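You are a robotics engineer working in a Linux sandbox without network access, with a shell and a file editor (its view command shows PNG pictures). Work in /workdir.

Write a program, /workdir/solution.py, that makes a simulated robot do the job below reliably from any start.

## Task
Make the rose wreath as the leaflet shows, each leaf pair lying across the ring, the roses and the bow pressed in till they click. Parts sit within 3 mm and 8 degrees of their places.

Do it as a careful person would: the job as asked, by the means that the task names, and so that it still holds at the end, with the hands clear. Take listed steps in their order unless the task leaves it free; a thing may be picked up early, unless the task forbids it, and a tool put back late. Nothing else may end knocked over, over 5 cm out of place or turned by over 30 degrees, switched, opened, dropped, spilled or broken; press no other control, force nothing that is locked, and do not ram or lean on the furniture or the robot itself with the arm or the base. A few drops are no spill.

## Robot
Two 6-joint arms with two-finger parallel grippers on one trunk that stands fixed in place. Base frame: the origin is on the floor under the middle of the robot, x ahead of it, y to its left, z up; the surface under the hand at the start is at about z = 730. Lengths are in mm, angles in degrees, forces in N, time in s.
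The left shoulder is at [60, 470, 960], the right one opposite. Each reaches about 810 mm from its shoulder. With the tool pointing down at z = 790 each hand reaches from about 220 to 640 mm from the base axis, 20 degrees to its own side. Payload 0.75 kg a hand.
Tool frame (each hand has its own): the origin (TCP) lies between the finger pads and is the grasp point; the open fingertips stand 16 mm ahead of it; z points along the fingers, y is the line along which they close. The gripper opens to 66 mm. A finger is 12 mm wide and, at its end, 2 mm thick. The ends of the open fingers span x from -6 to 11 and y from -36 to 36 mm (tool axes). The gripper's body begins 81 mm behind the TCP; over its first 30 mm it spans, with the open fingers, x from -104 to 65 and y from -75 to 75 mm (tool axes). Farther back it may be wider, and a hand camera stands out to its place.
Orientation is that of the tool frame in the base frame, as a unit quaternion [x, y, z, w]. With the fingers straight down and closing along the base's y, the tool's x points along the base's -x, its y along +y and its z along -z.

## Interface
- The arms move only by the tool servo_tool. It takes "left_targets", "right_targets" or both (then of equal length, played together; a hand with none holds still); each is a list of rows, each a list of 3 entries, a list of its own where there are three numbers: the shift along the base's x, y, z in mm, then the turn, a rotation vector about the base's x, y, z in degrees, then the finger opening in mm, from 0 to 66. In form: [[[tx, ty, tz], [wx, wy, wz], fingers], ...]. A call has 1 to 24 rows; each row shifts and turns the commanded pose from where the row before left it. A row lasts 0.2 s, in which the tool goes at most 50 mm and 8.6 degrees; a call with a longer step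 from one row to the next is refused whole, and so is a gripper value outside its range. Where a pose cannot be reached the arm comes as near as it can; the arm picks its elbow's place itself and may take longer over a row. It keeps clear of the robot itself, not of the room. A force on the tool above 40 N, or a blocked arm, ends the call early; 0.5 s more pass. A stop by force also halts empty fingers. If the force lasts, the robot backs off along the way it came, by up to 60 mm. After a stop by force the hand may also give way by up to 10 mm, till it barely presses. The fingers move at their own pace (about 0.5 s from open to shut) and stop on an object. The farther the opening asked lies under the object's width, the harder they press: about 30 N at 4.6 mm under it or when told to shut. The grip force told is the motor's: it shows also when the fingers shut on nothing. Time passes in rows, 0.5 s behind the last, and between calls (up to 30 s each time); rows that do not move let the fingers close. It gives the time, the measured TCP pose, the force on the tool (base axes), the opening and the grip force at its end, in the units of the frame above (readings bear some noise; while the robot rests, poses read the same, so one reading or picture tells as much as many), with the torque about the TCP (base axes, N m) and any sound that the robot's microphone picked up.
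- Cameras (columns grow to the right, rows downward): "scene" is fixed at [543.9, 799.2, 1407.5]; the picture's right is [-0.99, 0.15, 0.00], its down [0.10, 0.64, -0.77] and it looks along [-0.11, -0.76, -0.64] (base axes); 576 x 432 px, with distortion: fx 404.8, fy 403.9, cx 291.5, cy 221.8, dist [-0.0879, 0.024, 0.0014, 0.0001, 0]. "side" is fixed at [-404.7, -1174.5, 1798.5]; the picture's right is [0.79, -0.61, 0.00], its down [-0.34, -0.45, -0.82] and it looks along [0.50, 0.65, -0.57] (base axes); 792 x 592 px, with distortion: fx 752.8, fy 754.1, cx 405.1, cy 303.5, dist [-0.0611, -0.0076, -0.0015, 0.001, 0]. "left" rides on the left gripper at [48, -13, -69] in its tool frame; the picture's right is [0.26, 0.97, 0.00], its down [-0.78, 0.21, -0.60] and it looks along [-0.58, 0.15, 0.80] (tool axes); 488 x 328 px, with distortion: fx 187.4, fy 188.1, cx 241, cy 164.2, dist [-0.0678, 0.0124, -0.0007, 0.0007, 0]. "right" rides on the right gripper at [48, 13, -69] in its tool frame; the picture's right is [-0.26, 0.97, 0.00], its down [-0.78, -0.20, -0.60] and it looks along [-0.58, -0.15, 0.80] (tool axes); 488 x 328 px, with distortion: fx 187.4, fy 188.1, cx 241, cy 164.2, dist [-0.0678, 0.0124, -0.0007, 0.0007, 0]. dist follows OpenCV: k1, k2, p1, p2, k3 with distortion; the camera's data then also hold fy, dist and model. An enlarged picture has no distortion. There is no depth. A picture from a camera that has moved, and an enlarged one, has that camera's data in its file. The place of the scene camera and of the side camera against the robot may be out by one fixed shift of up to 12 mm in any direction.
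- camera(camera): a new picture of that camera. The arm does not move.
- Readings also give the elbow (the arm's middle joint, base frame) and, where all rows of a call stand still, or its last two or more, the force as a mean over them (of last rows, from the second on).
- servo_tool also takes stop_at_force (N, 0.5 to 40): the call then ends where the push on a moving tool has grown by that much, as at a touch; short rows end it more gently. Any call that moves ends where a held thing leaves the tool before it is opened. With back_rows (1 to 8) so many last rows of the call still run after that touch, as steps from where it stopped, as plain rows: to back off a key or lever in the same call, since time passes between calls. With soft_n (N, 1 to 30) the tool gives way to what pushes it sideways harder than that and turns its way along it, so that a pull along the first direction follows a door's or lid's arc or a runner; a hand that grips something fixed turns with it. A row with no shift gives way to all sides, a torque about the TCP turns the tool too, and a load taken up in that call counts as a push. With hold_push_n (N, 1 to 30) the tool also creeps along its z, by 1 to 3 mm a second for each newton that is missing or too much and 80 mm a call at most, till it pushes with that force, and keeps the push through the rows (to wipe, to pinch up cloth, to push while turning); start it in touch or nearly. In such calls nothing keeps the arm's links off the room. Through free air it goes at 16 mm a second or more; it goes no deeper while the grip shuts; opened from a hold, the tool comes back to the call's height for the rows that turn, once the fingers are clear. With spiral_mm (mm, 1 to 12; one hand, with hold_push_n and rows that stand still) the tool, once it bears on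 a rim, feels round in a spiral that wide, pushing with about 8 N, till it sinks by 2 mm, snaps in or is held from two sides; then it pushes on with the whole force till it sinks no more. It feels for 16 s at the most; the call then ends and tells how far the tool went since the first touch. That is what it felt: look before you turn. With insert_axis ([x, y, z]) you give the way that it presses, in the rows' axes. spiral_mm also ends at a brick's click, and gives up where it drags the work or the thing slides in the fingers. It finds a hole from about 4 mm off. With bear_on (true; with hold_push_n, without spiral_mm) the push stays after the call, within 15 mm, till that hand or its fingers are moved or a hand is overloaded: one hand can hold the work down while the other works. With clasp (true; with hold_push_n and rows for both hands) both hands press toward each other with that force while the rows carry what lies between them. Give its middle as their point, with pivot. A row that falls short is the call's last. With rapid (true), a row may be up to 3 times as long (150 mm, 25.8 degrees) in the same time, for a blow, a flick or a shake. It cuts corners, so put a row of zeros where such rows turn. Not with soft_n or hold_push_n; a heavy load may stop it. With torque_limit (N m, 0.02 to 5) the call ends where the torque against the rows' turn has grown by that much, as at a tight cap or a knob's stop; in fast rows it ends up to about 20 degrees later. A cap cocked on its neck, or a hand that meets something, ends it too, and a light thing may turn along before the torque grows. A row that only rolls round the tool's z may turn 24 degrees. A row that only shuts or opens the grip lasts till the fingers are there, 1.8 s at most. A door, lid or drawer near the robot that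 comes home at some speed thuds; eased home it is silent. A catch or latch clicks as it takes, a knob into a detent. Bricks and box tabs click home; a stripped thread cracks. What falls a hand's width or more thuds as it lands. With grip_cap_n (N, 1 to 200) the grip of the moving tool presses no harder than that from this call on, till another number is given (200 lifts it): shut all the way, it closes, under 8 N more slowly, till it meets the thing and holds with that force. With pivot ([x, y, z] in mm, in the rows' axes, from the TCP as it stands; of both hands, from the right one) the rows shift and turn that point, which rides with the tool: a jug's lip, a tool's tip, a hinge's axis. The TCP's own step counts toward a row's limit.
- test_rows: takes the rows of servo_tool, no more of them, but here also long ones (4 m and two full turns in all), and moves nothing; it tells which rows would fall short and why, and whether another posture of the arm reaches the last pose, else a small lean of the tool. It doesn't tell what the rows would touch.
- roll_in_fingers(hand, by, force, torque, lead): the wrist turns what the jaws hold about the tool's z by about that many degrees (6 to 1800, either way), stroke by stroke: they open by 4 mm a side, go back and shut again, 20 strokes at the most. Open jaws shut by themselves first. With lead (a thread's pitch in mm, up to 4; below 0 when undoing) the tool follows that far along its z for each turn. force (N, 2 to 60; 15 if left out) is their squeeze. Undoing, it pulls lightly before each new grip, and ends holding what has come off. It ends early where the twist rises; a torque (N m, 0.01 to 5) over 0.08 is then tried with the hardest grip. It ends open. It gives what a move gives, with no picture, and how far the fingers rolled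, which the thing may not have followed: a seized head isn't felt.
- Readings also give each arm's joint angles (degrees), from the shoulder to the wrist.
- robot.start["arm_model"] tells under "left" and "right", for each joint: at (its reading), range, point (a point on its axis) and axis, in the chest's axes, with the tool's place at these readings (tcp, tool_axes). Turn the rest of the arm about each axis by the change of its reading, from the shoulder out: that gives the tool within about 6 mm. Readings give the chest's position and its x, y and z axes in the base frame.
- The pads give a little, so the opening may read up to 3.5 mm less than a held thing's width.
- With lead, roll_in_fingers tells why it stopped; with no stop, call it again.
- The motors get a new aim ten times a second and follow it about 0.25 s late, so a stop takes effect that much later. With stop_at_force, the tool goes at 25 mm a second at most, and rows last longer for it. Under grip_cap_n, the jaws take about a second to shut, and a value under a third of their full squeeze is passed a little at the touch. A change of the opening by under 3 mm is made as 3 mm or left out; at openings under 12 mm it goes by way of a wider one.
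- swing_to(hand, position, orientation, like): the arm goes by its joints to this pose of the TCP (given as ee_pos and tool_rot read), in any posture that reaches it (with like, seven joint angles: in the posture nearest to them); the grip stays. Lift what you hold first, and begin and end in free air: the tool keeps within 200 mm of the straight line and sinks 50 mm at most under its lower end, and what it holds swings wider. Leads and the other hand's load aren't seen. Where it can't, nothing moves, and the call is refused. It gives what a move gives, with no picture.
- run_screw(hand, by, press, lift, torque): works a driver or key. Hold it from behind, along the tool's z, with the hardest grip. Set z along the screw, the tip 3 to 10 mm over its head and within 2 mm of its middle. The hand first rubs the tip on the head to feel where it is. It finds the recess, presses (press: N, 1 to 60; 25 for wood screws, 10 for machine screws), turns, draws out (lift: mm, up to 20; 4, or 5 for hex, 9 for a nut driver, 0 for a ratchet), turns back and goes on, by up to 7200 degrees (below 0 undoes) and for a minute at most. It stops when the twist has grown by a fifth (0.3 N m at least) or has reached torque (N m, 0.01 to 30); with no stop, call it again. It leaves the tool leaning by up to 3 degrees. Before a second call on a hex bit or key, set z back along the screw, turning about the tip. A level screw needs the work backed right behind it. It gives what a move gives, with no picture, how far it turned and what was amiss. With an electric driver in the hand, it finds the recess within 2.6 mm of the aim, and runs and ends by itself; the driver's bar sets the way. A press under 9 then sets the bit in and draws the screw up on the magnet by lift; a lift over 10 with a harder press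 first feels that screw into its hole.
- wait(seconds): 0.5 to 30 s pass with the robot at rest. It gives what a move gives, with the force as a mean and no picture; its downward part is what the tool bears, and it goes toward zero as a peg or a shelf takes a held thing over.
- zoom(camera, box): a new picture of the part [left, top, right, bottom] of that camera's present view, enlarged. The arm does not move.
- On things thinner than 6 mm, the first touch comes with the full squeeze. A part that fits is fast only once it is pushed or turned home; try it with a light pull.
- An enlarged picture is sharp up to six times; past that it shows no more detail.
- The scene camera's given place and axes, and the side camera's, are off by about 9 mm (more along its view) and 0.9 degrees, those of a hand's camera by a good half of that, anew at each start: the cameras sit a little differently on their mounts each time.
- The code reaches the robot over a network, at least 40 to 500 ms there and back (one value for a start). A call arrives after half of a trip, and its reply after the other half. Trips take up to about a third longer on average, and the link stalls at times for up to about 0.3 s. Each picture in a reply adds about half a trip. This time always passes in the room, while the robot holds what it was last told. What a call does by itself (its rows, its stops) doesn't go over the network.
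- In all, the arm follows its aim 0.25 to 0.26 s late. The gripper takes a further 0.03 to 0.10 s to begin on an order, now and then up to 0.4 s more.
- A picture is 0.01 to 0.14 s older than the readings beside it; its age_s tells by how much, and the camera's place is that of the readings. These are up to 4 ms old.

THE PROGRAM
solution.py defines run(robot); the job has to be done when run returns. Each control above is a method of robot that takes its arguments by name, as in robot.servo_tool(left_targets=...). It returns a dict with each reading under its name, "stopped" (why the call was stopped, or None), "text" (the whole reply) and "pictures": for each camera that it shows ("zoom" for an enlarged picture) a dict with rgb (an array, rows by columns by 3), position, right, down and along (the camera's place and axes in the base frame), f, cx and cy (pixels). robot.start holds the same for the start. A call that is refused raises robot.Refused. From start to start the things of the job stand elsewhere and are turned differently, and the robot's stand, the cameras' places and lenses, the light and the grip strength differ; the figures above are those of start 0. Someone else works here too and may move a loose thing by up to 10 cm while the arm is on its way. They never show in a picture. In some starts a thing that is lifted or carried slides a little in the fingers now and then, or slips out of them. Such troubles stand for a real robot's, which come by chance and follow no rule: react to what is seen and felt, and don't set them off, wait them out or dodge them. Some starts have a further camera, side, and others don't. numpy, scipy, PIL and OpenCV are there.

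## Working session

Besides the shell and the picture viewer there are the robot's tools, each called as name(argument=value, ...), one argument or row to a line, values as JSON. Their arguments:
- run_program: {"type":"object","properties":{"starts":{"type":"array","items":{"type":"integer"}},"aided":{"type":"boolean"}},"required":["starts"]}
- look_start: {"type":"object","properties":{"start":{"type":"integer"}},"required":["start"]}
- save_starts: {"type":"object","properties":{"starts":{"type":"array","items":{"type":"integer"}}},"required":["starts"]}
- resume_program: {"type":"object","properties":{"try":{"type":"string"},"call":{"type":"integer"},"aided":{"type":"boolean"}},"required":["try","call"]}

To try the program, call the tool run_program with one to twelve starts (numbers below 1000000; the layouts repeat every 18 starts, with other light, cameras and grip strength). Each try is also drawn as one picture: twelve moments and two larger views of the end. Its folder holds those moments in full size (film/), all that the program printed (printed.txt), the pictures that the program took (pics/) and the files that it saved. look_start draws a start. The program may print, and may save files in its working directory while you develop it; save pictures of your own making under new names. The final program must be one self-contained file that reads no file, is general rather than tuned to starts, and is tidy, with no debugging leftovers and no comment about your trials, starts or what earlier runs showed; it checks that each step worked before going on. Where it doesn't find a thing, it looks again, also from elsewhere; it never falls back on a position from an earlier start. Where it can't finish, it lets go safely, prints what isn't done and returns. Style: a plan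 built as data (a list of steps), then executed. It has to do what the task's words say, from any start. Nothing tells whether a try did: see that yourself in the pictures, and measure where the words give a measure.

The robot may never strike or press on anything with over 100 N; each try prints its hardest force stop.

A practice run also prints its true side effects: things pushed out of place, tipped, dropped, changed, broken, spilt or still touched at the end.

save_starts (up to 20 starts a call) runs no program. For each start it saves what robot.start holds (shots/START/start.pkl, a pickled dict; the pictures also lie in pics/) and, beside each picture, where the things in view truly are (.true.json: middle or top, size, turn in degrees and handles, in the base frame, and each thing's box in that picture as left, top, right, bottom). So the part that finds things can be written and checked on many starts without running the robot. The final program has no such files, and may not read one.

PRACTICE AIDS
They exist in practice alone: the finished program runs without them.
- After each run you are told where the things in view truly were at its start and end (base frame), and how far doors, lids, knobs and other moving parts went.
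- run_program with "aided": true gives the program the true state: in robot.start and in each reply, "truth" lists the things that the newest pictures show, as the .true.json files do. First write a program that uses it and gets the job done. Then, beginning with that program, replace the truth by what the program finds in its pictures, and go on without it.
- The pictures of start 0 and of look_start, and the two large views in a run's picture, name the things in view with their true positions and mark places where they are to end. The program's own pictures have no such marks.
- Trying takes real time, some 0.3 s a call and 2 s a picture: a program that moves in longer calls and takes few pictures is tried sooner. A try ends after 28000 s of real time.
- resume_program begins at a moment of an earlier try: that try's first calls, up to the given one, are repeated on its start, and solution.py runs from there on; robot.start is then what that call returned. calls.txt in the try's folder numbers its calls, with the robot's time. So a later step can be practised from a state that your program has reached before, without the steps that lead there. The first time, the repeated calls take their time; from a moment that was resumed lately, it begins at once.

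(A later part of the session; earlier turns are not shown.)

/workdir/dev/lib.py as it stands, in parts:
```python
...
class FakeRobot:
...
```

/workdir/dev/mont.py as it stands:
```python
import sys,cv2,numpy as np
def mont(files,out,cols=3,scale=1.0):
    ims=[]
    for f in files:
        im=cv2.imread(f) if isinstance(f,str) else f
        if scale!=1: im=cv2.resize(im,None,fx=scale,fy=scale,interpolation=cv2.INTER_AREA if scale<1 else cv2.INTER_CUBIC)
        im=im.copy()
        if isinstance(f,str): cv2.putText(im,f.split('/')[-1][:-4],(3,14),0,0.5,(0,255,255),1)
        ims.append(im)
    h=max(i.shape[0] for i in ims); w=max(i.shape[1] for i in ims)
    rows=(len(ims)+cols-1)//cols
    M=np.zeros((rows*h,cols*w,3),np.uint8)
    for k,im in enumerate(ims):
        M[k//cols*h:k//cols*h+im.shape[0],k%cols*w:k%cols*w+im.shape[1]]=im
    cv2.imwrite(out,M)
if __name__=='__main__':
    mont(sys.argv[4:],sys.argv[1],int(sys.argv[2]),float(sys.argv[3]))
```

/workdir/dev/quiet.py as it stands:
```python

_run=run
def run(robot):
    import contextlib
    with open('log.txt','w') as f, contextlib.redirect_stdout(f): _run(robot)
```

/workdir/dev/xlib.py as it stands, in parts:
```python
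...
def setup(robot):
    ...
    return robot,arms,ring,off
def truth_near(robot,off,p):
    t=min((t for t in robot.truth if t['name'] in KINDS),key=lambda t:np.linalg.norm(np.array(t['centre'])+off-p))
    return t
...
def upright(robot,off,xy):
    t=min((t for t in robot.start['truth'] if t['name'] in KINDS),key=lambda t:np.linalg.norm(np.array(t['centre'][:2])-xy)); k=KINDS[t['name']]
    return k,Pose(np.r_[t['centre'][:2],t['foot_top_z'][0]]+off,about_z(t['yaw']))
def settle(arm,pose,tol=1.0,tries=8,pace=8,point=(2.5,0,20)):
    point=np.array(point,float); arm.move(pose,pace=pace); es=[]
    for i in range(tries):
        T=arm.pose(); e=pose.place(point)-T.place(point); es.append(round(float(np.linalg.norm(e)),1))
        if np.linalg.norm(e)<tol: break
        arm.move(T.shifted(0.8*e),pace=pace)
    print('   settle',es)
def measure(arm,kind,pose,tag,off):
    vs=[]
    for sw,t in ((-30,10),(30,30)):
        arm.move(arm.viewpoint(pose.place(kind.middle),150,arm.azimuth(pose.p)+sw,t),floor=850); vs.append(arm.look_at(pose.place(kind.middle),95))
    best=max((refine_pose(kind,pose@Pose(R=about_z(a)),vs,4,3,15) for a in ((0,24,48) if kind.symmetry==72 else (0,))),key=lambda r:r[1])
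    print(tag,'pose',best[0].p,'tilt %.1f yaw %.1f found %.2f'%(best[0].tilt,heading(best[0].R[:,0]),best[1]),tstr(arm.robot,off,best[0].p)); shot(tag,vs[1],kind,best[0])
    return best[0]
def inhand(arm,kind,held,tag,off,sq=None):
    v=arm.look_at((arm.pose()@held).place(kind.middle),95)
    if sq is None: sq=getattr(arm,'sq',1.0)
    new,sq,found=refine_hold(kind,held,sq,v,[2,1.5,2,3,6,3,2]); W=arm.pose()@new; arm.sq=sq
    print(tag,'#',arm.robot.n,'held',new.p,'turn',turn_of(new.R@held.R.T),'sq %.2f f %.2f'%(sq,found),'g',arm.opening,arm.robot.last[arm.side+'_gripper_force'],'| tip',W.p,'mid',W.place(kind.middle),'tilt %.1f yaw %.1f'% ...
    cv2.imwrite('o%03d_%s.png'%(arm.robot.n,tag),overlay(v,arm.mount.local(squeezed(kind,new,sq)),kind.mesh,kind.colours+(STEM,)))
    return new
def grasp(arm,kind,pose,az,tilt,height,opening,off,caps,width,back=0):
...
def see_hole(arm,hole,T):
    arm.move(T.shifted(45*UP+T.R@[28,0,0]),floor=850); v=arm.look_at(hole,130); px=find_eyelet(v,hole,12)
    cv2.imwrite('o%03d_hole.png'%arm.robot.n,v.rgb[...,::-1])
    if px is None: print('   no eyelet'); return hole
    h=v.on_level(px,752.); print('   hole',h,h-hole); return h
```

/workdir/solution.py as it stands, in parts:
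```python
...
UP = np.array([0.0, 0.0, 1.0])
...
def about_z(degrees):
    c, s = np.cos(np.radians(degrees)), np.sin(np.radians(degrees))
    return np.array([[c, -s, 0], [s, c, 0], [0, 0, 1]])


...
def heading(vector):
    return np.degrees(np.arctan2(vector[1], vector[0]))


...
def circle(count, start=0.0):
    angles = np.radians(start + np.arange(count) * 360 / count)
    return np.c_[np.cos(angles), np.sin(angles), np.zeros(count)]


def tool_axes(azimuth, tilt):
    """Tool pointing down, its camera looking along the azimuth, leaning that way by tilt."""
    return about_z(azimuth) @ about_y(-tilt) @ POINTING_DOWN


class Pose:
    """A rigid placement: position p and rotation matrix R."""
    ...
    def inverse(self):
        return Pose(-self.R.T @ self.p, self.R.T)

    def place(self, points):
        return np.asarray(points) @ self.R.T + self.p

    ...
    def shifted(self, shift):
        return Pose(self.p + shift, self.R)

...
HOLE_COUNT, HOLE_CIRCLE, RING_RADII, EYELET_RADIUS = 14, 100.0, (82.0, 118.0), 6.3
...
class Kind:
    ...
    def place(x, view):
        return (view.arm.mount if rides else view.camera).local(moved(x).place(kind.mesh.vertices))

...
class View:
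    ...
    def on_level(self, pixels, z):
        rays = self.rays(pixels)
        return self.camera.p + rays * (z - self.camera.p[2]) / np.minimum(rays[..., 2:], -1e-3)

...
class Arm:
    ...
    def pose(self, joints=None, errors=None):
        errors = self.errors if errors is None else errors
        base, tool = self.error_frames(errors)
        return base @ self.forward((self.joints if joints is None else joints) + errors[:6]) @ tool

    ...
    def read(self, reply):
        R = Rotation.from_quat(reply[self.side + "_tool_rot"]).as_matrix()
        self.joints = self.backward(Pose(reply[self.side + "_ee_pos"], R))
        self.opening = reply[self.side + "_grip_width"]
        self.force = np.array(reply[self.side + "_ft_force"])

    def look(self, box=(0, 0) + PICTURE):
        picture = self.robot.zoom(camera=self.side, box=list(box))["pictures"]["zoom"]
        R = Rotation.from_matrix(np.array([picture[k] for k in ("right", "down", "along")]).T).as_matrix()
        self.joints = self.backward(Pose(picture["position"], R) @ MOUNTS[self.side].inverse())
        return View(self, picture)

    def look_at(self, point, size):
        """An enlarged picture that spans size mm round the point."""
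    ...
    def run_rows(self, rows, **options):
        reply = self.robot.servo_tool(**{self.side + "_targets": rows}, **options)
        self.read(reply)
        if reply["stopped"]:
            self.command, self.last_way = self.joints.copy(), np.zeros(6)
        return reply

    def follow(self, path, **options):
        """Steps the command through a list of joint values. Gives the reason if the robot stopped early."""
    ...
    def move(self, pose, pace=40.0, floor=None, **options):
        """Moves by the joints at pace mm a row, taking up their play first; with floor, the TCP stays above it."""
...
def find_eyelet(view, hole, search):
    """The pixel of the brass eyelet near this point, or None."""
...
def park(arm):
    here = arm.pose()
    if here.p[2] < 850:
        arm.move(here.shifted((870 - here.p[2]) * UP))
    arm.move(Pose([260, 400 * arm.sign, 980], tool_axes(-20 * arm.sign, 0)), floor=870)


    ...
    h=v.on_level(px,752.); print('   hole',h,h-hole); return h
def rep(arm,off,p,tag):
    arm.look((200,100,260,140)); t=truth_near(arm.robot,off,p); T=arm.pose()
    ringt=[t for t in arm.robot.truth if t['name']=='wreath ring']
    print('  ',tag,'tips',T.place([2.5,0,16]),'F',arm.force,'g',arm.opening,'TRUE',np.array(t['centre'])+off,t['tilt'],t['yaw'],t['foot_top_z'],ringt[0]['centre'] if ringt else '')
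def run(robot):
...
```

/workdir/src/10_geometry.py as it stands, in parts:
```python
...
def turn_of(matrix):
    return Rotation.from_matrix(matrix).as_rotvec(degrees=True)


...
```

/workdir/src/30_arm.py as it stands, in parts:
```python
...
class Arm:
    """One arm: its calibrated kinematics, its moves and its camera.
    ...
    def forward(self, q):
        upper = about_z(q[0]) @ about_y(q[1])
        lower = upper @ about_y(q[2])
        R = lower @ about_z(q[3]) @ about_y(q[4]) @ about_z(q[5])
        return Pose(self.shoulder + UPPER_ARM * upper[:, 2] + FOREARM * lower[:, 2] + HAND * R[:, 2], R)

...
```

```bash
cd /workdir; cat $(ls -d runs/*_start0 | tail -1)/log.txt
```

```text
rose pose [354.2 284.5 737.6] tilt 0.9 yaw -87.0 found 0.86 TRUE c [354.6 284.9 759. ] yaw -90.0 tilt 0
   settle [0.7]
   settle [0.4]
open # 11 held [ 2.9  0.4 37.7] turn [ 0.3  1.5 -0.9] sq 1.00 f 0.87 g 62.0 0.0 | tip [352.9 285.4 738.7] mid [353.2 285.2 766.7] tilt 0.6 yaw -86.2 TRUE c [354.6 284.9 759. ] yaw -90.0 tilt 0
   cap 10 width 32.2 force 6.2
shut # 13 held [ 0.7  3.6 36.7] turn [-6.1 -1.9  0.2] sq 0.79 f 0.78 g 32.2 6.2 | tip [355.9 286.5 738.2] mid [353.8 284.3 766. ] tilt 6.4 yaw -85.8 TRUE c [353.6 282.9 760. ] yaw -91.0 tilt 7
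lifted # 15 held [-1.1  4.5 36.1] turn [-2.  -3.4  0.7] sq 0.74 f 0.81 g 29.5 8.1 | tip [358.  286.2 784.3] mid [354.1 284.  812. ] tilt 9.2 yaw -86.1 TRUE c [354.6 280.9 806. ] yaw -91.0 tilt 9
over # 17 held [-1.3  4.8 36.2] turn [-0.6 -0.4  0.1] sq 0.74 f 0.84 g 29.5 7.7 | tip [396.7  92.2 774.7] mid [396.3  91.8 802.7] tilt 1.1 yaw -101.9 TRUE c [393.6  89.9 796. ] yaw -107.0 tilt 2
   settle [2.5, 1.5]
   settle [2.1, 1.5, 1.5, 1.6, 1.7, 1.2, 1.5, 1.8]
near # 29 held [-1.   5.1 36. ] turn [-0.7  0.4 -0.5] sq 0.74 f 0.84 g 29.5 8.1 | tip [398.3  87.9 758.5] mid [397.9  87.7 786.5] tilt 0.9 yaw -102.2 TRUE c [395.6  84.9 780. ] yaw -108.0 tilt 1
   F [-4.   3.2  0.9]
   # 30 stopped:  | the left tool went since the first touch: [-2.8, 2.1, -4.7]
pushed # 31 held [-2.9  5.2 30.6] turn [ 0.6 -5.1  1.1] sq 1.02 f 0.86 g 38.9 8.1 | tip [399.1  85.9 739.2] mid [396.3  88.7 766.9] tilt 8.2 yaw -102.7 TRUE c [396.6  87.9 761. ] yaw -106.0 tilt 5
   pushed tips [393.5  87.6 754.6] F [11.5 -7.5  6.2] g 38.9 TRUE [396.6  87.9 761. ] 5 -106.0 [740.0, 783.0] [482.0, -1.0, 744.0]
   open tips [386.9  83.8 756.1] F [ 4.9 -5.5  9.6] g 61.7 TRUE [398.6  88.9 760. ] 0 -97.0 [740.0, 780.0] [482.0, -1.0, 744.0]
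placed pose [398.7  88.5 739.7] tilt 1.0 yaw -87.8 found 0.89 TRUE c [398.6  87.9 760. ] yaw -91.0 tilt 0
   settle [2.5, 0.8]
   press0 tips [398.2  88.  785.4] F [ 4.6 -3.8 -0.4] g 9.7 TRUE [398.6  87.9 760. ] 0 -91.0 [740.0, 780.0] [482.0, 0.0, 744.0]
   press1 tips [398.9  87.1 785.3] F [ 2.6 -3.  -0.7] g 9.7 TRUE [398.6  87.9 760. ] 0 -91.0 [740.0, 780.0] [482.0, 0.0, 744.0]
   press2 tips [398.8  86.8 783.9] F [ 1.2 -1.6  0.7] g 9.7 TRUE [398.6  87.9 760. ] 0 -91.0 [740.0, 780.0] [482.0, 0.0, 744.0]
   press3 tips [399.   86.2 782. ] F [ 1.5 -0.4  0.3] g 9.7 TRUE [398.6  87.9 760. ] 0 -91.0 [740.0, 780.0] [482.0, 0.0, 744.0]
   press4 tips [399.5  85.6 780.4] F [-0.8  1.1  1. ] g 9.7 TRUE [398.6  87.9 760. ] 0 -91.0 [740.0, 780.0] [482.0, 0.0, 744.0]
   press5 tips [399.2  85.6 779. ] F [-1.1  1.9  4.2] g 9.8 TRUE [398.6  87.9 760. ] 0 -91.0 [740.0, 780.0] [482.0, 0.0, 744.0]
   press6 tips [399.7  85.2 778.8] F [-2.1  3.9  9.5] g 9.9 TRUE [398.6  87.9 760. ] 1 -91.0 [740.0, 780.0] [482.0, 0.0, 744.0]
   press7 tips [400.5  84.7 778.7] F [-1.9  4.1 11.3] g 10.0 TRUE [399.6  87.9 760. ] 1 -92.0 [739.0, 780.0] [483.0, -1.0, 744.0]
   # 60 stopped:  | heard: snap
   press8 tips [401.2  83.8 777.8] F [-4.2  6.9 15.6] g 10.0 TRUE [399.6  87.9 759. ] 4 -92.0 [737.0, 781.0] [483.0, -1.0, 744.0]
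pressed pose [399.4  88.3 738.6] tilt 1.4 yaw -89.3 found 0.89 TRUE c [398.6  87.9 759. ] yaw -92.0 tilt 0
rose pose [355.1 364.1 736.9] tilt 0.9 yaw -87.2 found 0.85 TRUE c [355.6 363.9 759. ] yaw -90.0 tilt 0
   settle [2.0, 0.6]
   settle [2.0, 2.0, 0.4]
open # 77 held [ 3.4 -0.1 37.5] turn [ 0.1  1.6 -0.2] sq 0.99 f 0.86 g 61.8 0.0 | tip [353.3 364.3 738.5] mid [353.6 364.  766.5] tilt 0.9 yaw -87.0 TRUE c [355.6 363.9 759. ] yaw -90.0 tilt 0
   cap 30 width 24.4 force 27.9
shut # 79 held [ 3.1 -0.4 37.3] turn [ 0.4 -0.6 -0.5] sq 0.59 f 0.80 g 24.4 27.9 | tip [353.6 363.1 738.8] mid [353.7 363.1 766.8] tilt 0.2 yaw -86.5 TRUE c [355.6 361.9 759. ] yaw -90.0 tilt 1
lifted # 81 held [ 3.2  0.1 37.4] turn [-1.   0.2 -0.4] sq 0.59 f 0.82 g 24.4 28.6 | tip [357.1 363.6 784. ] mid [357.1 363.  812. ] tilt 1.2 yaw -86.1 TRUE c [358.6 360.9 804. ] yaw -90.0 tilt 1
over # 83 held [ 3.7 -0.5 36.9] turn [ 1.2  0.7 -1.2] sq 0.58 f 0.84 g 24.4 28.0 | tip [483.  113.8 760.5] mid [484.1 114.2 788.4] tilt 2.5 yaw -106.1 TRUE c [484.6 111.9 780. ] yaw -111.0 tilt 3
   settle [4.6, 1.0]
   settle [0.6]
near # 87 held [ 4.2 -0.6 36.6] turn [0.1 0.9 0.2] sq 0.58 f 0.81 g 24.4 28.0 | tip [481.2 107.3 757.9] mid [481.4 107.1 785.9] tilt 0.5 yaw -107.3 TRUE c [481.6 104.9 777. ] yaw -112.0 tilt 2
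   F [-1.8  1.7  0.8]
   # 88 stopped:  | the left tool went since the first touch: [-4.1, 1.7, -0.4]
pushed # 89 held [ 5.4 -1.1 36.4] turn [ 1.   2.3 -0.1] sq 0.59 f 0.78 g 24.5 28.1 | tip [477.2 108.  739.4] mid [477.7 108.2 767.4] tilt 1.2 yaw -107.8 TRUE c [477.6 106.9 759. ] yaw -112.0 tilt 1
   pushed tips [478.9 107.7 760.1] F [-2.4  0.2  9.7] g 24.5 TRUE [477.6 106.9 759. ] 1 -112.0 [739.0, 779.0] [481.0, -1.0, 744.0]
   open tips [478.8 115.5 751.9] F [ 1.1 -0.6  4.9] g 62.4 TRUE [478.6 105.9 759. ] 0 -112.0 [739.0, 778.0] [481.0, -1.0, 744.0]
placed pose [478.5 107.2 738.6] tilt 0.7 yaw -108.8 found 0.87 TRUE c [478.6 105.9 759. ] yaw -112.0 tilt 0
   settle [0.9]
   press0 tips [479.6 107.  783.3] F [-2.4  2.4  1.4] g 8.8 TRUE [478.6 105.9 759. ] 0 -112.0 [739.0, 778.0] [481.0, -1.0, 744.0]
   press1 tips [479.9 106.4 780.2] F [-1.3  1.8  1. ] g 8.8 TRUE [478.6 105.9 759. ] 0 -112.0 [739.0, 778.0] [481.0, -1.0, 744.0]
   press2 tips [480.3 106.  777. ] F [ 1.7 -1.   1.6] g 8.8 TRUE [478.6 105.9 759. ] 0 -112.0 [739.0, 778.0] [481.0, -1.0, 744.0]
   press3 tips [480.6 105.5 777. ] F [-1.1  2.1  6.2] g 8.9 TRUE [478.6 105.9 759. ] 1 -112.0 [739.0, 779.0] [481.0, -1.0, 744.0]
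   press4 tips [481.4 105.3 777. ] F [-4.8  3.5  8.4] g 8.9 TRUE [478.6 105.9 759. ] 2 -112.0 [738.0, 779.0] [481.0, -1.0, 744.0]
   press5 tips [483.5 104.4 777. ] F [ 1.3  1.1 13.1] g 9.0 TRUE [479.6 104.9 759. ] 6 -113.0 [737.0, 781.0] [481.0, -1.0, 744.0]
   press6 tips [484.4 103.5 777.1] F [-0.5  1.2 15.6] g 9.1 TRUE [480.6 104.9 759. ] 8 -113.0 [737.0, 782.0] [481.0, -1.0, 744.0]
   press7 tips [485.4 103.  777.2] F [-3.1  4.6 18.3] g 9.1 TRUE [480.6 104.9 759. ] 9 -114.0 [736.0, 783.0] [481.0, -1.0, 744.0]
   press8 tips [486.3 102.5 777.4] F [-1.5  4.1 22.1] g 9.1 TRUE [481.6 104.9 760. ] 11 -114.0 [736.0, 784.0] [481.0, -1.0, 744.0]
pressed pose [479.9 106.8 738.2] tilt 1.1 yaw -110.8 found 0.88 TRUE c [479.6 105.9 759. ] yaw -114.0 tilt 0
```

```bash
cd /workdir; python - <<'EOF'
s=open('/workdir/dev/xlib.py').read()
s=s.replace("def truth_near","def rep(arm,off,p,tag):\n    arm.look((200,100,260,140)); t=truth_near(arm.robot,off,p); T=arm.pose(); ringt=[t for t in arm.robot.truth if t['name']=='wreath ring']\n    print('  ',tag,'tips',T.place([2.5,0,16]),'F',arm.force,'g',arm.opening,'TRUE',np.array(t['centre'])+off,t['tilt'],t['yaw'],ringt[0]['centre'] if ringt else '')\ndef truth_near",1)
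open('/workdir/dev/xlib.py','w').write(s)
EOF
cat > dev/x6.py <<'EOF'
def run(robot):
    robot,(R,L),ring,off=setup(robot); holes=ring.place(HOLE_CIRCLE*circle(14)); log=[]; rng=np.random.default_rng(0)
    arm=R; kind,pose=upright(robot,off,(473,-225)); pose=measure(arm,kind,pose,'leaf',off)
    held=grasp(arm,kind,pose,90,0,19,30,off,(15,),13)
    for i,k in enumerate((10,9,8,11,10,9,8,11)):
        goal=Pose(holes[k],about_z(heading((arm.pose()@held).R[:,0])))
        T=goal@held.inverse(); arm.move(T.shifted(40*UP+T.R@[0,25,0]),floor=800)
        v=arm.look_at(holes[k],150); px=find_eyelet(v,holes[k],10); h=holes[k] if px is None else v.on_level(px,752.); print('HOLE',k,px is not None,h,h-holes[k])
        cv2.imwrite('o%03d_hole.png'%arm.robot.n,v.rgb[...,::-1])
        held=inhand(arm,kind,held,'over',off)
        e=circle(1,rng.uniform(0,360))[0]*(0,0,2,3)[i%4]; T=Pose(h+e,goal.R)@held.inverse()
        settle(arm,T.shifted(12*UP),2,point=held.p); settle(arm,T.shifted(3*UP),1,pace=3,point=held.p); print('   off',(arm.pose()@held).p-h)
        if i<4:
            arm.run_rows([[[0,0,0],[0,0,0],0]]*3,hold_push_n=4,spiral_mm=5,insert_axis=[0,0,-1])
        else:
            for n in range(4):
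                arm.move(arm.pose().shifted(-5*UP),pace=3); r=robot.last; log.append((arm.command.copy(),arm.joints.copy(),arm.force,r['right_wrist_torque'])); z=(arm.pose()@held).p[2]; print('   z',round(z,1),arm.force,end='')
                if z<749: break
            print()
        held=inhand(arm,kind,held,'pushed',off); rep(arm,off,holes[k],'pushed')
        arm.move(arm.pose().shifted(40*UP),pace=8)
    arm.move(Pose([450,-150,860],tool_axes(40,0)))
    for n in range(40):
        q=arm.command+rng.normal(0,[.15,.4,.25,.4,.4,.4]); arm.follow([q]*3); log.append((arm.command.copy(),arm.joints.copy(),arm.force,robot.last['right_wrist_torque']))
    pickle.dump(log,open('log.pkl','wb'))
EOF
cat src/*.py dev/xlib.py dev/x6.py dev/quiet.py > solution.py
```

```text
(no output)
```

run_program(
  starts=[0],
  aided=true,
)

```text
start 0: the program ran to its end; ended at 281 s after 180 calls; force stops 0; side effects: wreath leaves is still touched; picture: runs/020_start0/film.png
truly, at the start (base frame, mm): leaf pair middle [381.0, -189.0, 745.0], turned 33.0 degrees; leaf pair middle [593.0, -223.0, 752.0], turned 122.0 degrees; leaf pair middle [473.0, -225.0, 755.0], turned -90.0 degrees; leaf pair middle [535.0, -225.0, 755.0], turned -90.0 degrees; leaf pair middle [378.0, -376.0, 752.0], turned 96.0 degrees; leaf pair middle [496.0, -418.0, 746.0], turned -13.0 degrees; leaf pair middle [548.0, -360.0, 752.0], turned 12.0 degrees; ribbon bow middle [541.0, 198.0, 747.0], turned 152.0 degrees; pink rose middle [364.0, 355.0, 759.0], turned -90.0 degrees; red rose middle [578.0, 372.0, 756.0], turned -16.0 degrees; pink rose middle [499.0, 444.0, 750.0], turned -116.0 degrees; pink rose middle [364.0, 275.0, 759.0], turned -90.0 degrees; red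 rose middle [401.0, 448.0, 750.0], turned 36.0 degrees; pink rose middle [578.0, 276.0, 756.0], turned 130.0 degrees; wreath ring middle [483.0, 0.0, 744.0], turned -90.0 degrees; wreath project board middle [464.0, 0.0, 741.0], turned -90.0 degrees
truly, at the end (base frame, mm): leaf pair middle [368.0, -212.0, 745.0], turned 32.0 degrees; leaf pair middle [580.0, -247.0, 752.0], turned 122.0 degrees; leaf pair middle [457.0, -151.0, 878.0], turned -158.0 degrees; leaf pair middle [521.0, -249.0, 755.0], turned -90.0 degrees; leaf pair middle [364.0, -399.0, 752.0], turned 95.0 degrees; leaf pair middle [489.0, -444.0, 739.0], turned -16.0 degrees; leaf pair middle [535.0, -384.0, 752.0], turned 12.0 degrees; ribbon bow middle [530.0, 176.0, 747.0], turned 152.0 degrees; pink rose middle [353.0, 331.0, 759.0], turned -90.0 degrees; red rose middle [567.0, 348.0, 756.0], turned -16.0 degrees; pink rose middle [499.0, 444.0, 750.0], turned -116.0 degrees; pink rose middle [353.0, 251.0, 759.0], turned -90.0 degrees; red rose middle [401.0, 448.0, 750.0], turned 36.0 degrees; pink rose middle [567.0, 252.0, 756.0], turned 130.0 degrees; wreath ring middle [436.0, -45.0, 752.0], turned -115.0 degrees; wreath project board middle [451.0, -25.0, 741.0], turned -90.0 degrees
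```

```bash
cd /workdir; cat $(ls -d runs/*_start0 | tail -1)/log.txt | grep -v "settle\|^over" | sed 's/; the commanded.*|/|/; s/mid \[[^]]*\]//'
```

```text
leaf pose [ 464.2 -215.2  738.3] tilt 1.2 yaw -89.8 found 0.90 TRUE c [ 463.6 -215.1  755. ] yaw -90.0 tilt 0
open # 11 held [ 1.7 -0.6 34.4] turn [-0.8  0.6  0.4] sq 0.98 f 0.85 g 30.0 0.0 | tip [ 463.4 -215.5  738.8]  tilt 0.3 yaw -90.0 TRUE c [ 463.6 -215.1  755. ] yaw -90.0 tilt 0
   cap 15 width 7.0 force 16.9
shut # 13 held [-0.5 -0.4 34. ] turn [ 0.  -3.1  4.8] sq 0.63 f 0.83 g 7.0 16.9 | tip [ 461.9 -215.1  737.8]  tilt 2.5 yaw -94.9 TRUE c [ 461.6 -215.1  756. ] yaw -95.0 tilt 5
lifted # 15 held [-0.2 -0.2 33.9] turn [-0.5  0.8  0.5] sq 0.63 f 0.86 g 7.0 16.9 | tip [ 463.6 -212.6  782.9]  tilt 1.8 yaw -95.4 TRUE c [ 463.6 -213.1  801. ] yaw -95.0 tilt 4
HOLE 10 True [436.9 -87.7 752. ] [-0.4 -0.1  0. ]
   off [ 0.1 -0.2  2.1]
   # 24 stopped:  | the right tool went since the first touch: [1.8, -4.3, 1.6]
pushed # 25 held [ 0.1  0.3 34.9] turn [-1.5 -0.9  3. ] sq 0.69 f 0.76 g 8.1 20.5 | tip [440.  -91.3 738.2]  tilt 2.7 yaw -97.1 TRUE c [439.6 -92.1 756. ] yaw -101.0 tilt 8
   pushed tips [440.  -93.7 757.2] F [-2.8  2.8  4.6] g 8.1 TRUE [439.6 -92.1 756. ] 8 -101.0 [483.0, -2.0, 744.0]
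HOLE 9 False [397.2 -68.3 752. ] [0. 0. 0.]
   off [-0.7 -0.3  2.1]
   # 41 stopped:  | the right tool went since the first touch: [-0.6, 7.2, -8.2]
pushed # 42 held [ 0.5 -0.2 36. ] turn [-0.1  1.9  0.9] sq 0.70 f 0.76 g 7.2 17.3 | tip [398.7 -61.1 732.1]  tilt 2.5 yaw -97.6 TRUE c [398.6 -64.1 751. ] yaw -102.0 tilt 28
   pushed tips [397.6 -61.3 752.2] F [-5.6 -4.1  5.7] g 7.2 TRUE [398.6 -64.1 751. ] 28 -102.0 [440.0, -29.0, 753.0]
HOLE 8 False [369.5 -33.5 752. ] [0. 0. 0.]
   off [1.7 0.4 3.3]
   # 54 stopped:  | the right tool went since the first touch: [1.4, -7.7, -3.3]
pushed # 55 held [ 3.7  0.1 36.5] turn [ 0.7  2.2 -0.1] sq 0.68 f 0.84 g 7.0 16.9 | tip [374.1 -41.  732.6]  tilt 1.8 yaw -97.8 TRUE c [373.6 -42.1 752. ] yaw -100.0 tilt 14
   pushed tips [372.7 -40.1 753.1] F [2.4 5.9 6.2] g 7.0 TRUE [373.6 -43.1 752. ] 14 -100.0 [440.0, -29.0, 753.0]
HOLE 11 False [481.8 -87.6 752. ] [0. 0. 0.]
   off [6.5 2.  6.3]
   # 72 stopped:  | the right tool went since the first touch: [1.7, -5.6, -0.3]
pushed # 73 held [ 6.5 -0.2 35.3] turn [-0.6  7.7 -0.7] sq 0.67 f 0.81 g 7.0 16.4 | tip [488.2 -95.4 758.8]  tilt 6.1 yaw -97.0 TRUE c [486.6 -96.1 779. ] yaw -99.0 tilt 17
   pushed tips [486.3 -93.8 778.2] F [3.3 7.2 5. ] g 7.0 TRUE [486.6 -96.1 779. ] 17 -99.0 [437.0, -40.0, 757.0]
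HOLE 10 False [437.3 -87.6 752. ] [0. 0. 0.]
   off [-0.4 -0.4  2.5]
   z 750.0 [ 1.1 -0.6  1.7]   z 742.0 [-4.1 -3.9  2.1]
pushed # 85 held [ 8.5 -0.  34.6] turn [ 0.5  1.1 -0.1] sq 0.66 f 0.85 g 7.0 17.0 | tip [433.1 -89.5 742.9]  tilt 1.3 yaw -97.8 TRUE c [432.6 -92.1 763. ] yaw -99.0 tilt 7
   pushed tips [432.3 -88.7 762.3] F [-4.1 -3.9  2.1] g 7.0 TRUE [432.6 -92.1 763. ] 7 -99.0 [438.0, -40.0, 753.0]
HOLE 9 False [397.2 -68.3 752. ] [0. 0. 0.]
   off [ 0.6 -0.6  3.4]
   z 750.1 [-1.2 -1.1  1.3]   z 744.7 [-0.9 -0.1  1.3]
pushed # 102 held [ 8.3 -0.5 34.1] turn [ 1.3 -2.4  0.4] sq 0.67 f 0.82 g 7.0 17.1 | tip [396.4 -68.3 745.3]  tilt 2.7 yaw -98.6 TRUE c [395.6 -71.1 764. ] yaw -99.0 tilt 5
   pushed tips [394.9 -68.3 764.3] F [-0.9 -0.1  1.3] g 7.0 TRUE [395.6 -71.1 764. ] 5 -99.0 [438.0, -40.0, 753.0]
HOLE 8 False [369.5 -33.5 752. ] [0. 0. 0.]
   off [-1.3 -1.3  3. ]
   z 749.4 [-0.6  0.7  1.5]   z 743.3 [-0.8 -1.   1.7]
pushed # 116 held [ 9.  -0.5 33.6] turn [ 0.6 -0.3 -0.7] sq 0.67 f 0.83 g 7.0 17.4 | tip [367.6 -35.6 743.7]  tilt 0.5 yaw -97.7 TRUE c [366.6 -38.1 762. ] yaw -98.0 tilt 6
   pushed tips [366.5 -34.5 762.3] F [-0.8 -1.   1.7] g 7.0 TRUE [366.6 -38.1 762. ] 6 -98.0 [438.0, -40.0, 753.0]
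HOLE 11 False [481.8 -87.6 752. ] [0. 0. 0.]
   off [ 2.1 -1.8  7.6]
   z 757.1 [-5.7 -5.9 31.4]   z 755.6 [-6.7 -9.1 33.4]   z 750.0 [-0.3 -2.6 28. ]   z 746.8 [-2.5 -3.6 29.3]
pushed # 137 held [10.7  0.8 32.3] turn [-2.5  5.9 -2.7] sq 0.79 f 0.79 g 9.3 14.3 | tip [495.2 -94.  747.4]  tilt 4.2 yaw -95.8 TRUE c [493.6 -97.1 769. ] yaw -93.0 tilt 9
   pushed tips [494.  -92.9 765.6] F [-2.5 -3.6 29.3] g 9.3 TRUE [493.6 -97.1 769. ] 9 -93.0 [446.0, -49.0, 786.0]
```

```bash
cd /workdir/dev; cat > t.py <<'EOF'
from lib import *
st=pickle.load(open('/workdir/shots/0/start.pkl','rb')); a=Arm(FakeRobot(st),'right')
L=pickle.load(open('/workdir/runs/020_start0/log.pkl','rb'))
def J(q):
    P=a.forward(q); c=[]
    for d in np.eye(6)*0.01:
        Q=a.forward(q+d); c.append(np.r_[(Q.p-P.p)/1000,np.radians(turn_of(Q.R@P.R.T))]/np.radians(0.01))
    return np.array(c).T
lag=np.array([c-q for c,q,F,T in L]); tau=np.array([-J(q).T@np.r_[F,T] for c,q,F,T in L])
for j in range(6):
    x=np.polyfit(lag[-40:,j],tau[-40:,j],1); print(j,'K Nm/deg %.2f'%x[0],'lag sd %.2f'%lag[-40:,j].std(),'res %.2f'%(tau[-40:,j]-np.polyval(x,lag[-40:,j])).std(),'tau range',tau[-40:,j].min().round(2),tau[-40:,j].max().round(2))
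print(np.c_[lag,tau][:10])
for n in range(18):
    import json,glob
    T={t['name']+str(t['centre']):t for f in glob.glob('/workdir/shots/%d/pics/*.true.json'%n) for t in (lambda d:d if isinstance(d,list) else d.get('things',d))(json.load(open(f)))}.values()
    b=[t for t in T if 'board' in t['name']][0]['centre']
    f=lambda k:' '.join(('H' if t['tilt']<3 and abs(t['foot_top_z'][0]-739)<1.5 else 'S' if t['tilt']<3 else str(t['tilt'])) for t in T if k in t['name'])
    print(n,b[:2],'leaf',f('leaf pair'),'| rose',f(' rose'),'| bow',f('bow'))
EOF
python t.py
```

```text
0 K Nm/deg 0.01 lag sd 0.19 res 0.26 tau range -0.63 0.58
1 K Nm/deg -0.12 lag sd 0.48 res 0.44 tau range -1.17 0.66
2 K Nm/deg 0.83 lag sd 0.57 res 0.84 tau range -1.79 1.71
3 K Nm/deg 0.06 lag sd 0.42 res 0.08 tau range -0.19 0.21
4 K Nm/deg 0.78 lag sd 0.23 res 0.58 tau range -1.12 1.18
5 K Nm/deg 0.01 lag sd 0.40 res 0.04 tau range -0.06 0.1
[[ 6.18 -4.84 -1.2  -3.7   3.5   8.92  0.65  0.89  0.56  0.09  0.1  -0.03]
 [ 6.21 -5.15 -1.18 -4.    2.77  9.15 -0.07  0.08 -1.47  0.11 -1.01 -0.  ]
 [ 6.27 -4.38 -2.33 -4.5   3.8   9.81 -0.09  0.37 -0.25 -0.01 -0.28 -0.01]
 [ 6.28 -4.43 -2.32 -4.48  3.88  9.56 -0.31  0.49  0.05 -0.09 -0.16 -0.02]
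 [ 5.64 -3.58 -3.64 -4.54  4.7   9.79 -0.49  0.74  0.41 -0.11 -0.02  0.01]
 [ 5.64 -3.72 -3.56 -4.46  4.55  9.61 -0.01  0.6  -0.05 -0.05 -0.24 -0.04]
 [ 5.57 -2.44  2.77 -3.85  1.06  8.17  0.41 16.1   6.76 -0.98 -0.39 -0.06]
 [ 5.81 -2.21  3.05 -3.71  0.82  7.96  1.41 16.71  6.4  -0.64 -0.76 -0.04]
 [ 5.94 -2.8   3.95 -3.92  1.21  7.99  1.04 15.62  8.12 -0.9   0.96 -0.02]
 [ 6.15 -2.65  4.01 -3.92  1.17  8.31  0.6  16.03  7.78 -0.9   0.62  0.07]]
0 [464.0, 0.0] leaf 65 S H H S S S | rose H S S H S S | bow 22
1 [414.0, -50.0] leaf 65 S S S S S S | rose S 62 S S H S | bow 23
2 [514.0, -50.0] leaf S H H S H S S | rose S S S S H S | bow 22
3 [464.0, 0.0] leaf 55 H S S H H S | rose S S S S H S | bow H
4 [514.0, 100.0] leaf H S S S S H S | rose S H S S H S | bow 22
5 [414.0, 100.0] leaf S 44 S S S S S | rose H S S H H H | bow 22
6 [514.0, 50.0] leaf S S H S S H S | rose S H S S S S | bow 22
7 [514.0, 50.0] leaf S 65 H S H S S | rose S H 48 S H S | bow 22
8 [464.0, 0.0] leaf 65 65 S H S 65 55 | rose H S S S H S | bow 22
9 [464.0, 0.0] leaf S H S S H 65 S | rose H S S H H H | bow 22
10 [514.0, -50.0] leaf S H S S S S S | rose H S H S S S | bow 41
11 [414.0, 50.0] leaf S H S S S H S | rose S H S H S H | bow S
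12 [514.0, -50.0] leaf S S S 46 H S S | rose H H S H H S | bow 22
13 [464.0, 0.0] leaf S 47 H 65 H H S | rose S S S S S S | bow S
14 [514.0, 50.0] leaf 67 H S S S H S | rose H S S H S S | bow 22
15 [464.0, -100.0] leaf S S H S S S S | rose H S S S H H | bow 42
16 [514.0, 50.0] leaf S H S S H H S | rose H H S H S S | bow 22
17 [464.0, 0.0] leaf S S H H S 65 65 | rose H S S H S S | bow S
```

```bash
cd /workdir; cat > dev/x6.py <<'EOF'
def run(robot):
    robot,(R,L),ring,off=setup(robot); holes=ring.place(HOLE_CIRCLE*circle(14)); rng=np.random.default_rng(0)
    for arm,xy,k,az,height,op,cap,w in ((R,(473,-225),10,90,20,30,15,13),(L,(364,275),5,-35,22,62,25,42)):
        kind,pose=upright(robot,off,xy); pose=measure(arm,kind,pose,'part',off)
        held=grasp(arm,kind,pose,az,0,height,op,off,(cap,),w); h=holes[k]
        goal=Pose(h,about_z(heading((arm.pose()@held).R[:,0])+(-35 if arm is R else -10)))
        for i in range(20):
            if i%5==0:
                T=goal@held.inverse(); arm.move(T.shifted(45*UP+T.R@[0,25,0]),floor=800)
                v=arm.look_at(h,150); px=find_eyelet(v,h,10); h=h if px is None else v.on_level(px,752.); print('HOLE',k,px is not None,h)
                held=inhand(arm,kind,held,'over',off); settle(arm,(Pose(h,goal.R)@held.inverse()).shifted(12*UP),2,point=held.p)
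            e=circle(1,rng.uniform(0,360))[0]*rng.uniform(0.5,3.2); T=Pose(h+e,goal.R)@held.inverse()
            arm.move(T.shifted(8*UP),pace=4); settle(arm,T.shifted(2.5*UP),1.5,pace=3,point=held.p); a=(arm.pose()@held).p-h
            arm.move(arm.pose().shifted(-7*UP),pace=3); arm.look((200,100,260,140)); b=(arm.pose()@held).p-h
            print('PECK',a,b,'r %.1f'%np.hypot(*b[:2]),'F',arm.force,'IN' if b[2]<-2.5 else '',[t['centre'][:2] for t in robot.truth if t['name']=='wreath ring'])
            arm.move(arm.pose().shifted(12*UP),pace=4)
        held=inhand(arm,kind,held,'end',off); g=arm.grip; park(arm)
EOF
cat src/*.py dev/xlib.py dev/x6.py dev/quiet.py > solution.py
```

```text
(no output)
```

run_program(
  starts=[0],
  aided=true,
)

```text
start 0: the program ran to its end; ended at 373 s after 301 calls; force stops 0; side effects: wreath leaves is still touched; wreath rose is still touched; picture: runs/021_start0/film.png
truly, at the start (base frame, mm): leaf pair middle [381.0, -189.0, 745.0], turned 33.0 degrees; leaf pair middle [593.0, -223.0, 752.0], turned 122.0 degrees; leaf pair middle [473.0, -225.0, 755.0], turned -90.0 degrees; leaf pair middle [535.0, -225.0, 755.0], turned -90.0 degrees; leaf pair middle [378.0, -376.0, 752.0], turned 96.0 degrees; leaf pair middle [496.0, -418.0, 746.0], turned -13.0 degrees; leaf pair middle [548.0, -360.0, 752.0], turned 12.0 degrees; ribbon bow middle [541.0, 198.0, 747.0], turned 152.0 degrees; pink rose middle [364.0, 355.0, 759.0], turned -90.0 degrees; red rose middle [578.0, 372.0, 756.0], turned -16.0 degrees; pink rose middle [499.0, 444.0, 750.0], turned -116.0 degrees; pink rose middle [364.0, 275.0, 759.0], turned -90.0 degrees; red rose middle [401.0, 448.0, 750.0], turned 36.0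 degrees; pink rose middle [578.0, 276.0, 756.0], turned 130.0 degrees; wreath ring middle [483.0, 0.0, 744.0], turned -90.0 degrees; wreath project board middle [464.0, 0.0, 741.0], turned -90.0 degrees
truly, at the end (base frame, mm): leaf pair middle [381.0, -188.0, 745.0], turned 33.0 degrees; leaf pair middle [593.0, -223.0, 752.0], turned 122.0 degrees; leaf pair middle [267.0, -415.0, 972.0], turned -166.0 degrees; leaf pair middle [535.0, -225.0, 755.0], turned -90.0 degrees; leaf pair middle [378.0, -376.0, 752.0], turned 96.0 degrees; leaf pair middle [496.0, -418.0, 746.0], turned -13.0 degrees; leaf pair middle [548.0, -360.0, 752.0], turned 12.0 degrees; ribbon bow middle [541.0, 199.0, 747.0], turned 152.0 degrees; pink rose middle [364.0, 355.0, 759.0], turned -90.0 degrees; red rose middle [578.0, 372.0, 756.0], turned -16.0 degrees; pink rose middle [499.0, 444.0, 750.0], turned -116.0 degrees; pink rose middle [276.0, 395.0, 986.0], turned -69.0 degrees; red rose middle [401.0, 448.0, 750.0], turned 36.0 degrees; pink rose middle [579.0, 276.0, 756.0], turned 130.0 degrees
```

```bash
cd /workdir; cat $(ls -d runs/*_start0 | tail -1)/log.txt | grep -v "settle" | sed 's/; the commanded.*|/|/; s/mid \[[^]]*\]//; s/  */ /g'
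```

```text
part pose [ 464.2 -215.2 738.3] tilt 1.3 yaw -89.7 found 0.91 TRUE c [ 463.6 -215.1 755. ] yaw -90.0 tilt 0
open # 11 held [ 2. -1.4 35.8] turn [-1.5 0.4 0.1] sq 0.98 f 0.85 g 30.0 0.1 | tip [ 463.4 -215.3 738.8] tilt 0.5 yaw -89.9 TRUE c [ 463.6 -215.1 755. ] yaw -90.0 tilt 0
 cap 15 width 6.6 force 20.5
shut # 13 held [ 2.7 0.1 35.1] turn [-1. 1.9 1.2] sq 0.60 f 0.82 g 6.6 20.5 | tip [ 462.1 -216.2 738.3] tilt 2.2 yaw -90.9 TRUE c [ 462.6 -215.1 756. ] yaw -90.0 tilt 1
lifted # 15 held [ 3.4 0.7 35.1] turn [-0.8 2.4 -0.5] sq 0.60 f 0.87 g 6.6 20.4 | tip [ 462.3 -216.2 782.3] tilt 4.9 yaw -90.5 TRUE c [ 463.6 -214.1 799. ] yaw -90.0 tilt 0
HOLE 10 False [437.3 -87.6 752. ]
over # 18 held [ 3.2 0.5 33.8] turn [ 0.1 -1.8 1.2] sq 0.58 f 0.83 g 6.6 21.0 | tip [417.7 -72.6 797.6] tilt 2.9 yaw -126.6 TRUE c [417.6 -73.1 813. ] yaw -125.0 tilt 5
PECK [-1.3 -0.6 3.5] [-2.1 -1.2 -3.7] r 2.4 F [-0.3 -1.4 1.2] IN [[482.0, 0.0]]
PECK [-0.3 0.1 2. ] [-1.8 -1.7 -6.1] r 2.5 F [-1.9 -1.6 0.8] IN [[482.0, 0.0]]
PECK [ 0.8 -2.8 3.1] [-0.3 -1.6 -2.5] r 1.7 F [-0.6 0.2 1.9] [[482.0, 0.0]]
PECK [-2.9 -2. 1.5] [-2.1 -0.8 -2.6] r 2.3 F [-2.6 -2.3 1.4] IN [[482.0, 0.0]]
PECK [-2.2 -1. 2.3] [-2.5 -0.6 -3.9] r 2.6 F [0.6 0.9 1.7] IN [[482.0, 0.0]]
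HOLE 10 False [437.3 -87.6 752. ]
over # 53 held [ 3.5 0.5 33.3] turn [-0.1 0.4 1.1] sq 0.58 f 0.84 g 6.6 20.7 | tip [415.6 -74.9 796.6] tilt 0.2 yaw -126.5 TRUE c [415.6 -74.1 812. ] yaw -124.0 tilt 3
PECK [-0.4 0.4 3.5] [-0.1 1.4 0.9] r 1.4 F [-1.8 -2.1 6.3] [[482.0, -1.0]]
PECK [ 0.2 -1.6 3. ] [-2.2 -1.5 -3.1] r 2.6 F [-0.2 -0.6 1.7] IN [[482.0, -1.0]]
PECK [ 1.2 -1.3 3.1] [ 0.9 -1. 0.8] r 1.3 F [-1.6 -0.9 7.5] [[482.0, -1.0]]
PECK [ 1. -0.8 2.5] [ 0.4 -0.5 0.7] r 0.6 F [-1.6 -3. 6.1] [[482.0, -1.0]]
PECK [0.6 1.7 2.6] [0.4 1.5 0.8] r 1.6 F [-1.7 -0.8 7.3] [[482.0, -1.0]]
HOLE 10 False [437.3 -87.6 752. ]
over # 88 held [ 3.8 0.7 32.8] turn [-0.4 0.6 -0. ] sq 0.58 f 0.82 g 6.6 20.3 | tip [416.5 -73.4 798.5] tilt 0.3 yaw -125.0 TRUE c [416.6 -73.1 813. ] yaw -122.0 tilt 4
PECK [1.2 1.1 2.4] [0.1 0.5 1.2] r 0.5 F [-2.3 -2.2 6.9] [[482.0, -1.0]]
PECK [-0.9 -2.2 1.9] [-1. -2.4 -3.1] r 2.6 F [1.1 0.8 1. ] IN [[482.0, -1.0]]
PECK [-2.2 -0. 2.4] [-0.3 1.5 -0.2] r 1.5 F [-1.3 -3.6 4.1] [[483.0, 1.0]]
PECK [ 3.1 -0.3 2.8] [ 3. -0.2 1.1] r 3.0 F [-4.6 -5.4 7.3] [[483.0, 1.0]]
PECK [-0.2 -2.4 2.8] [ 0. -2.3 1. ] r 2.3 F [-5.1 -5.1 7.5] [[483.0, 1.0]]
HOLE 10 False [437.3 -87.6 752. ]
over # 122 held [ 4.4 0.8 32.5] turn [-0.3 1.4 0. ] sq 0.58 f 0.84 g 6.6 20.6 | tip [414.6 -75.5 794.7] tilt 1.3 yaw -125.9 TRUE c [415.6 -74.1 810. ] yaw -123.0 tilt 3
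PECK [-0.2 -1.6 1.4] [-0.5 -1.6 1.1] r 1.7 F [-2.1 -1.5 8.6] [[483.0, 1.0]]
PECK [2.2 2.5 2.5] [2.6 2.7 1. ] r 3.8 F [-5.3 -3.8 6.7] [[483.0, 1.0]]
PECK [-1.4 -0.2 2.9] [-0.4 0. -1. ] r 0.4 F [-3.3 -1.1 2.2] [[483.0, 1.0]]
PECK [-3.3 1.2 3.4] [-3. 1.8 1.1] r 3.5 F [-0.9 -1.2 7.7] [[483.0, 1.0]]
PECK [ 0.8 -1.2 1.6] [1.3 0.2 0.4] r 1.3 F [-0.5 -0.1 8.2] [[483.0, 1.0]]
end # 152 held [ 4.5 0.9 33.2] turn [ 0.6 0.8 -2.1] sq 0.63 f 0.82 g 6.6 20.5 | tip [436.9 -88.9 758.3] tilt 1.6 yaw -123.2 TRUE c [437.6 -88.1 775. ] yaw -124.0 tilt 6
part pose [354.4 284.6 737.8] tilt 1.1 yaw -87.5 found 0.85 TRUE c [354.6 284.9 759. ] yaw -90.0 tilt 0
open # 162 held [ 2.2 0.4 38.3] turn [ 0.4 1.6 -1.3] sq 1.00 f 0.87 g 62.0 0.0 | tip [353.2 285.2 738.6] tilt 0.7 yaw -86.1 TRUE c [354.6 284.9 759. ] yaw -90.0 tilt 0
 cap 25 width 25.6 force 22.9
shut # 164 held [-0.6 2.4 37.1] turn [-3.5 -2.1 0.4] sq 0.63 f 0.73 g 25.6 22.9 | tip [355. 284.4 739. ] tilt 4.0 yaw -86.8 TRUE c [354.6 284.9 760. ] yaw -89.0 tilt 6
lifted # 166 held [-1.3 3.4 37.1] turn [-1.9 -0.9 -1.4] sq 0.64 f 0.82 g 25.3 22.6 | tip [358.3 284.9 784.1] tilt 6.3 yaw -85.0 TRUE c [357.6 283.9 805. ] yaw -89.0 tilt 6
HOLE 5 True [396.6 89. 752. ]
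over # 169 held [-1.1 3.7 37.2] turn [-0.5 1. 0.2] sq 0.64 f 0.81 g 25.3 22.2 | tip [412.9 108.8 788.6] tilt 1.6 yaw -94.4 TRUE c [413.6 108.9 809. ] yaw -99.0 tilt 3
PECK [-1.3 -0.7 2.9] [-1.4 -1.5 -2. ] r 2.0 F [ 0.6 -2.1 2. ] [[483.0, 1.0]]
PECK [-1.2 -1.1 2.4] [-2.4 -0.4 -1.9] r 2.4 F [-0.1 0.1 3.6] [[483.0, 1.0]]
PECK [-1.5 2.4 3.1] [-2.8 2.9 -2.1] r 4.0 F [ 1.3 -0.8 4. ] [[483.0, 1.0]]
PECK [0.8 2. 2.6] [-0.2 2. -1.9] r 2.0 F [ 0.2 -0.6 1.7] [[483.0, 1.0]]
PECK [2.9 0.6 3.4] [ 0.9 1.7 -2.4] r 1.9 F [0.5 0. 2.8] [[483.0, 1.0]]
HOLE 5 True [396.8 89.1 752. ]
over # 202 held [-2. 4.9 37.3] turn [-1.9 -1.3 0. ] sq 0.65 f 0.77 g 25.0 21.3 | tip [414.4 104.4 796.1] tilt 2.1 yaw -94.9 TRUE c [413.6 104.9 818. ] yaw -100.0 tilt 3
PECK [ 0.7 -1.3 2.5] [-0.2 -1.5 -2.8] r 1.5 F [-0.9 1.4 2.3] IN [[483.0, 1.0]]
PECK [ 1.2 -0.2 3.5] [ 0.3 0. -2.1] r 0.3 F [ 0.9 -2.5 0.2] [[483.0, 1.0]]
PECK [-1.4 -0.1 2.4] [-1.9 -0.4 -2.4] r 2.0 F [ 0.9 -0.9 0.9] [[483.0, 1.0]]
PECK [-2.6 1.2 1.6] [-3.6 -1. -2.2] r 3.7 F [ 0.3 -1.1 2.8] [[483.0, 1.0]]
PECK [0.6 0.2 2.7] [ 0.2 -0.1 -2.7] r 0.3 F [ 0.3 -0.3 1.4] IN [[483.0, 1.0]]
HOLE 5 True [396.5 89.1 752. ]
over # 235 held [-2.5 6.2 37. ] turn [-2.4 -0.2 0.8] sq 0.66 f 0.81 g 24.8 20.5 | tip [413.2 108.3 792.3] tilt 2.5 yaw -95.8 TRUE c [412.6 107.9 814. ] yaw -100.0 tilt 4
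PECK [-0.9 -0.8 2.9] [-1.6 0. -3. ] r 1.6 F [ 0.5 -0.9 1.4] IN [[483.0, 1.0]]
PECK [1.9 1.6 3.3] [ 0.3 2.7 -3.1] r 2.7 F [-0.8 0.2 1.8] IN [[483.0, 1.0]]
PECK [-1. 1.3 1.9] [-2. 1.7 -2.4] r 2.6 F [-1. 0.2 1.8] [[483.0, 1.0]]
PECK [0.7 3.4 2. ] [-0.6 5. -3.6] r 5.0 F [-2.7 2.9 3. ] IN [[483.0, 1.0]]
PECK [-0.5 -0.1 2.7] [-1.1 -0.6 -2.8] r 1.2 F [-0.1 0. 0.8] IN [[483.0, 1.0]]
HOLE 5 True [396.6 89.1 752. ]
over # 268 held [-3.2 7.4 36.3] turn [-2.5 -1.4 -0.2] sq 0.67 f 0.84 g 24.5 20.1 | tip [414.7 105.8 795.5] tilt 2.9 yaw -93.8 TRUE c [413.6 105.9 817. ] yaw -100.0 tilt 3
PECK [-1.7 -3. 2.6] [-3.2 -1.2 -2.8] r 3.4 F [-0.1 -0.2 1.7] IN [[483.0, 1.0]]
PECK [-2.4 0.6 3.6] [-3.2 1.6 -1.5] r 3.6 F [ 1.1 -1. 2.1] [[483.0, 1.0]]
PECK [-2.1 0.3 2. ] [-3.3 0.3 -3.6] r 3.3 F [-0.3 1. 3.3] IN [[483.0, 1.0]]
PECK [-3.3 -2.4 1.7] [-4.6 -1.6 -3. ] r 4.9 F [-0.7 0.3 1.4] IN [[483.0, 1.0]]
PECK [ 2.1 -0.5 3.2] [ 3.1 -0.9 -1.6] r 3.2 F [ 0.9 -1.1 1.2] [[483.0, 1.0]]
end # 299 held [-4.5 7.8 35.8] turn [-1.9 0.9 1. ] sq 0.59 f 0.47 g 20.1 22.0 | tip [399.9 88.4 760.3] tilt 1.9 yaw -96.2 TRUE c [400.6 91.9 787. ] yaw -100.0 tilt 24
```

```bash
cd /workdir; ls runs/021_start0/*.png | head -20; R=runs/021_start0; python dev/mont.py tmp/m1.png 3 1 $R/o018_over.png $R/o053_over.png $R/o152_end.png $R/o169_over.png $R/o268_over.png $R/o299_end.png
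```

```text
runs/021_start0/film.png
runs/021_start0/o007_part.png
runs/021_start0/o011_open.png
runs/021_start0/o013_shut.png
runs/021_start0/o015_lifted.png
runs/021_start0/o018_over.png
runs/021_start0/o053_over.png
runs/021_start0/o088_over.png
runs/021_start0/o122_over.png
runs/021_start0/o152_end.png
runs/021_start0/o158_part.png
runs/021_start0/o162_open.png
runs/021_start0/o164_shut.png
runs/021_start0/o166_lifted.png
runs/021_start0/o169_over.png
runs/021_start0/o202_over.png
runs/021_start0/o235_over.png
runs/021_start0/o268_over.png
runs/021_start0/o299_end.png
```

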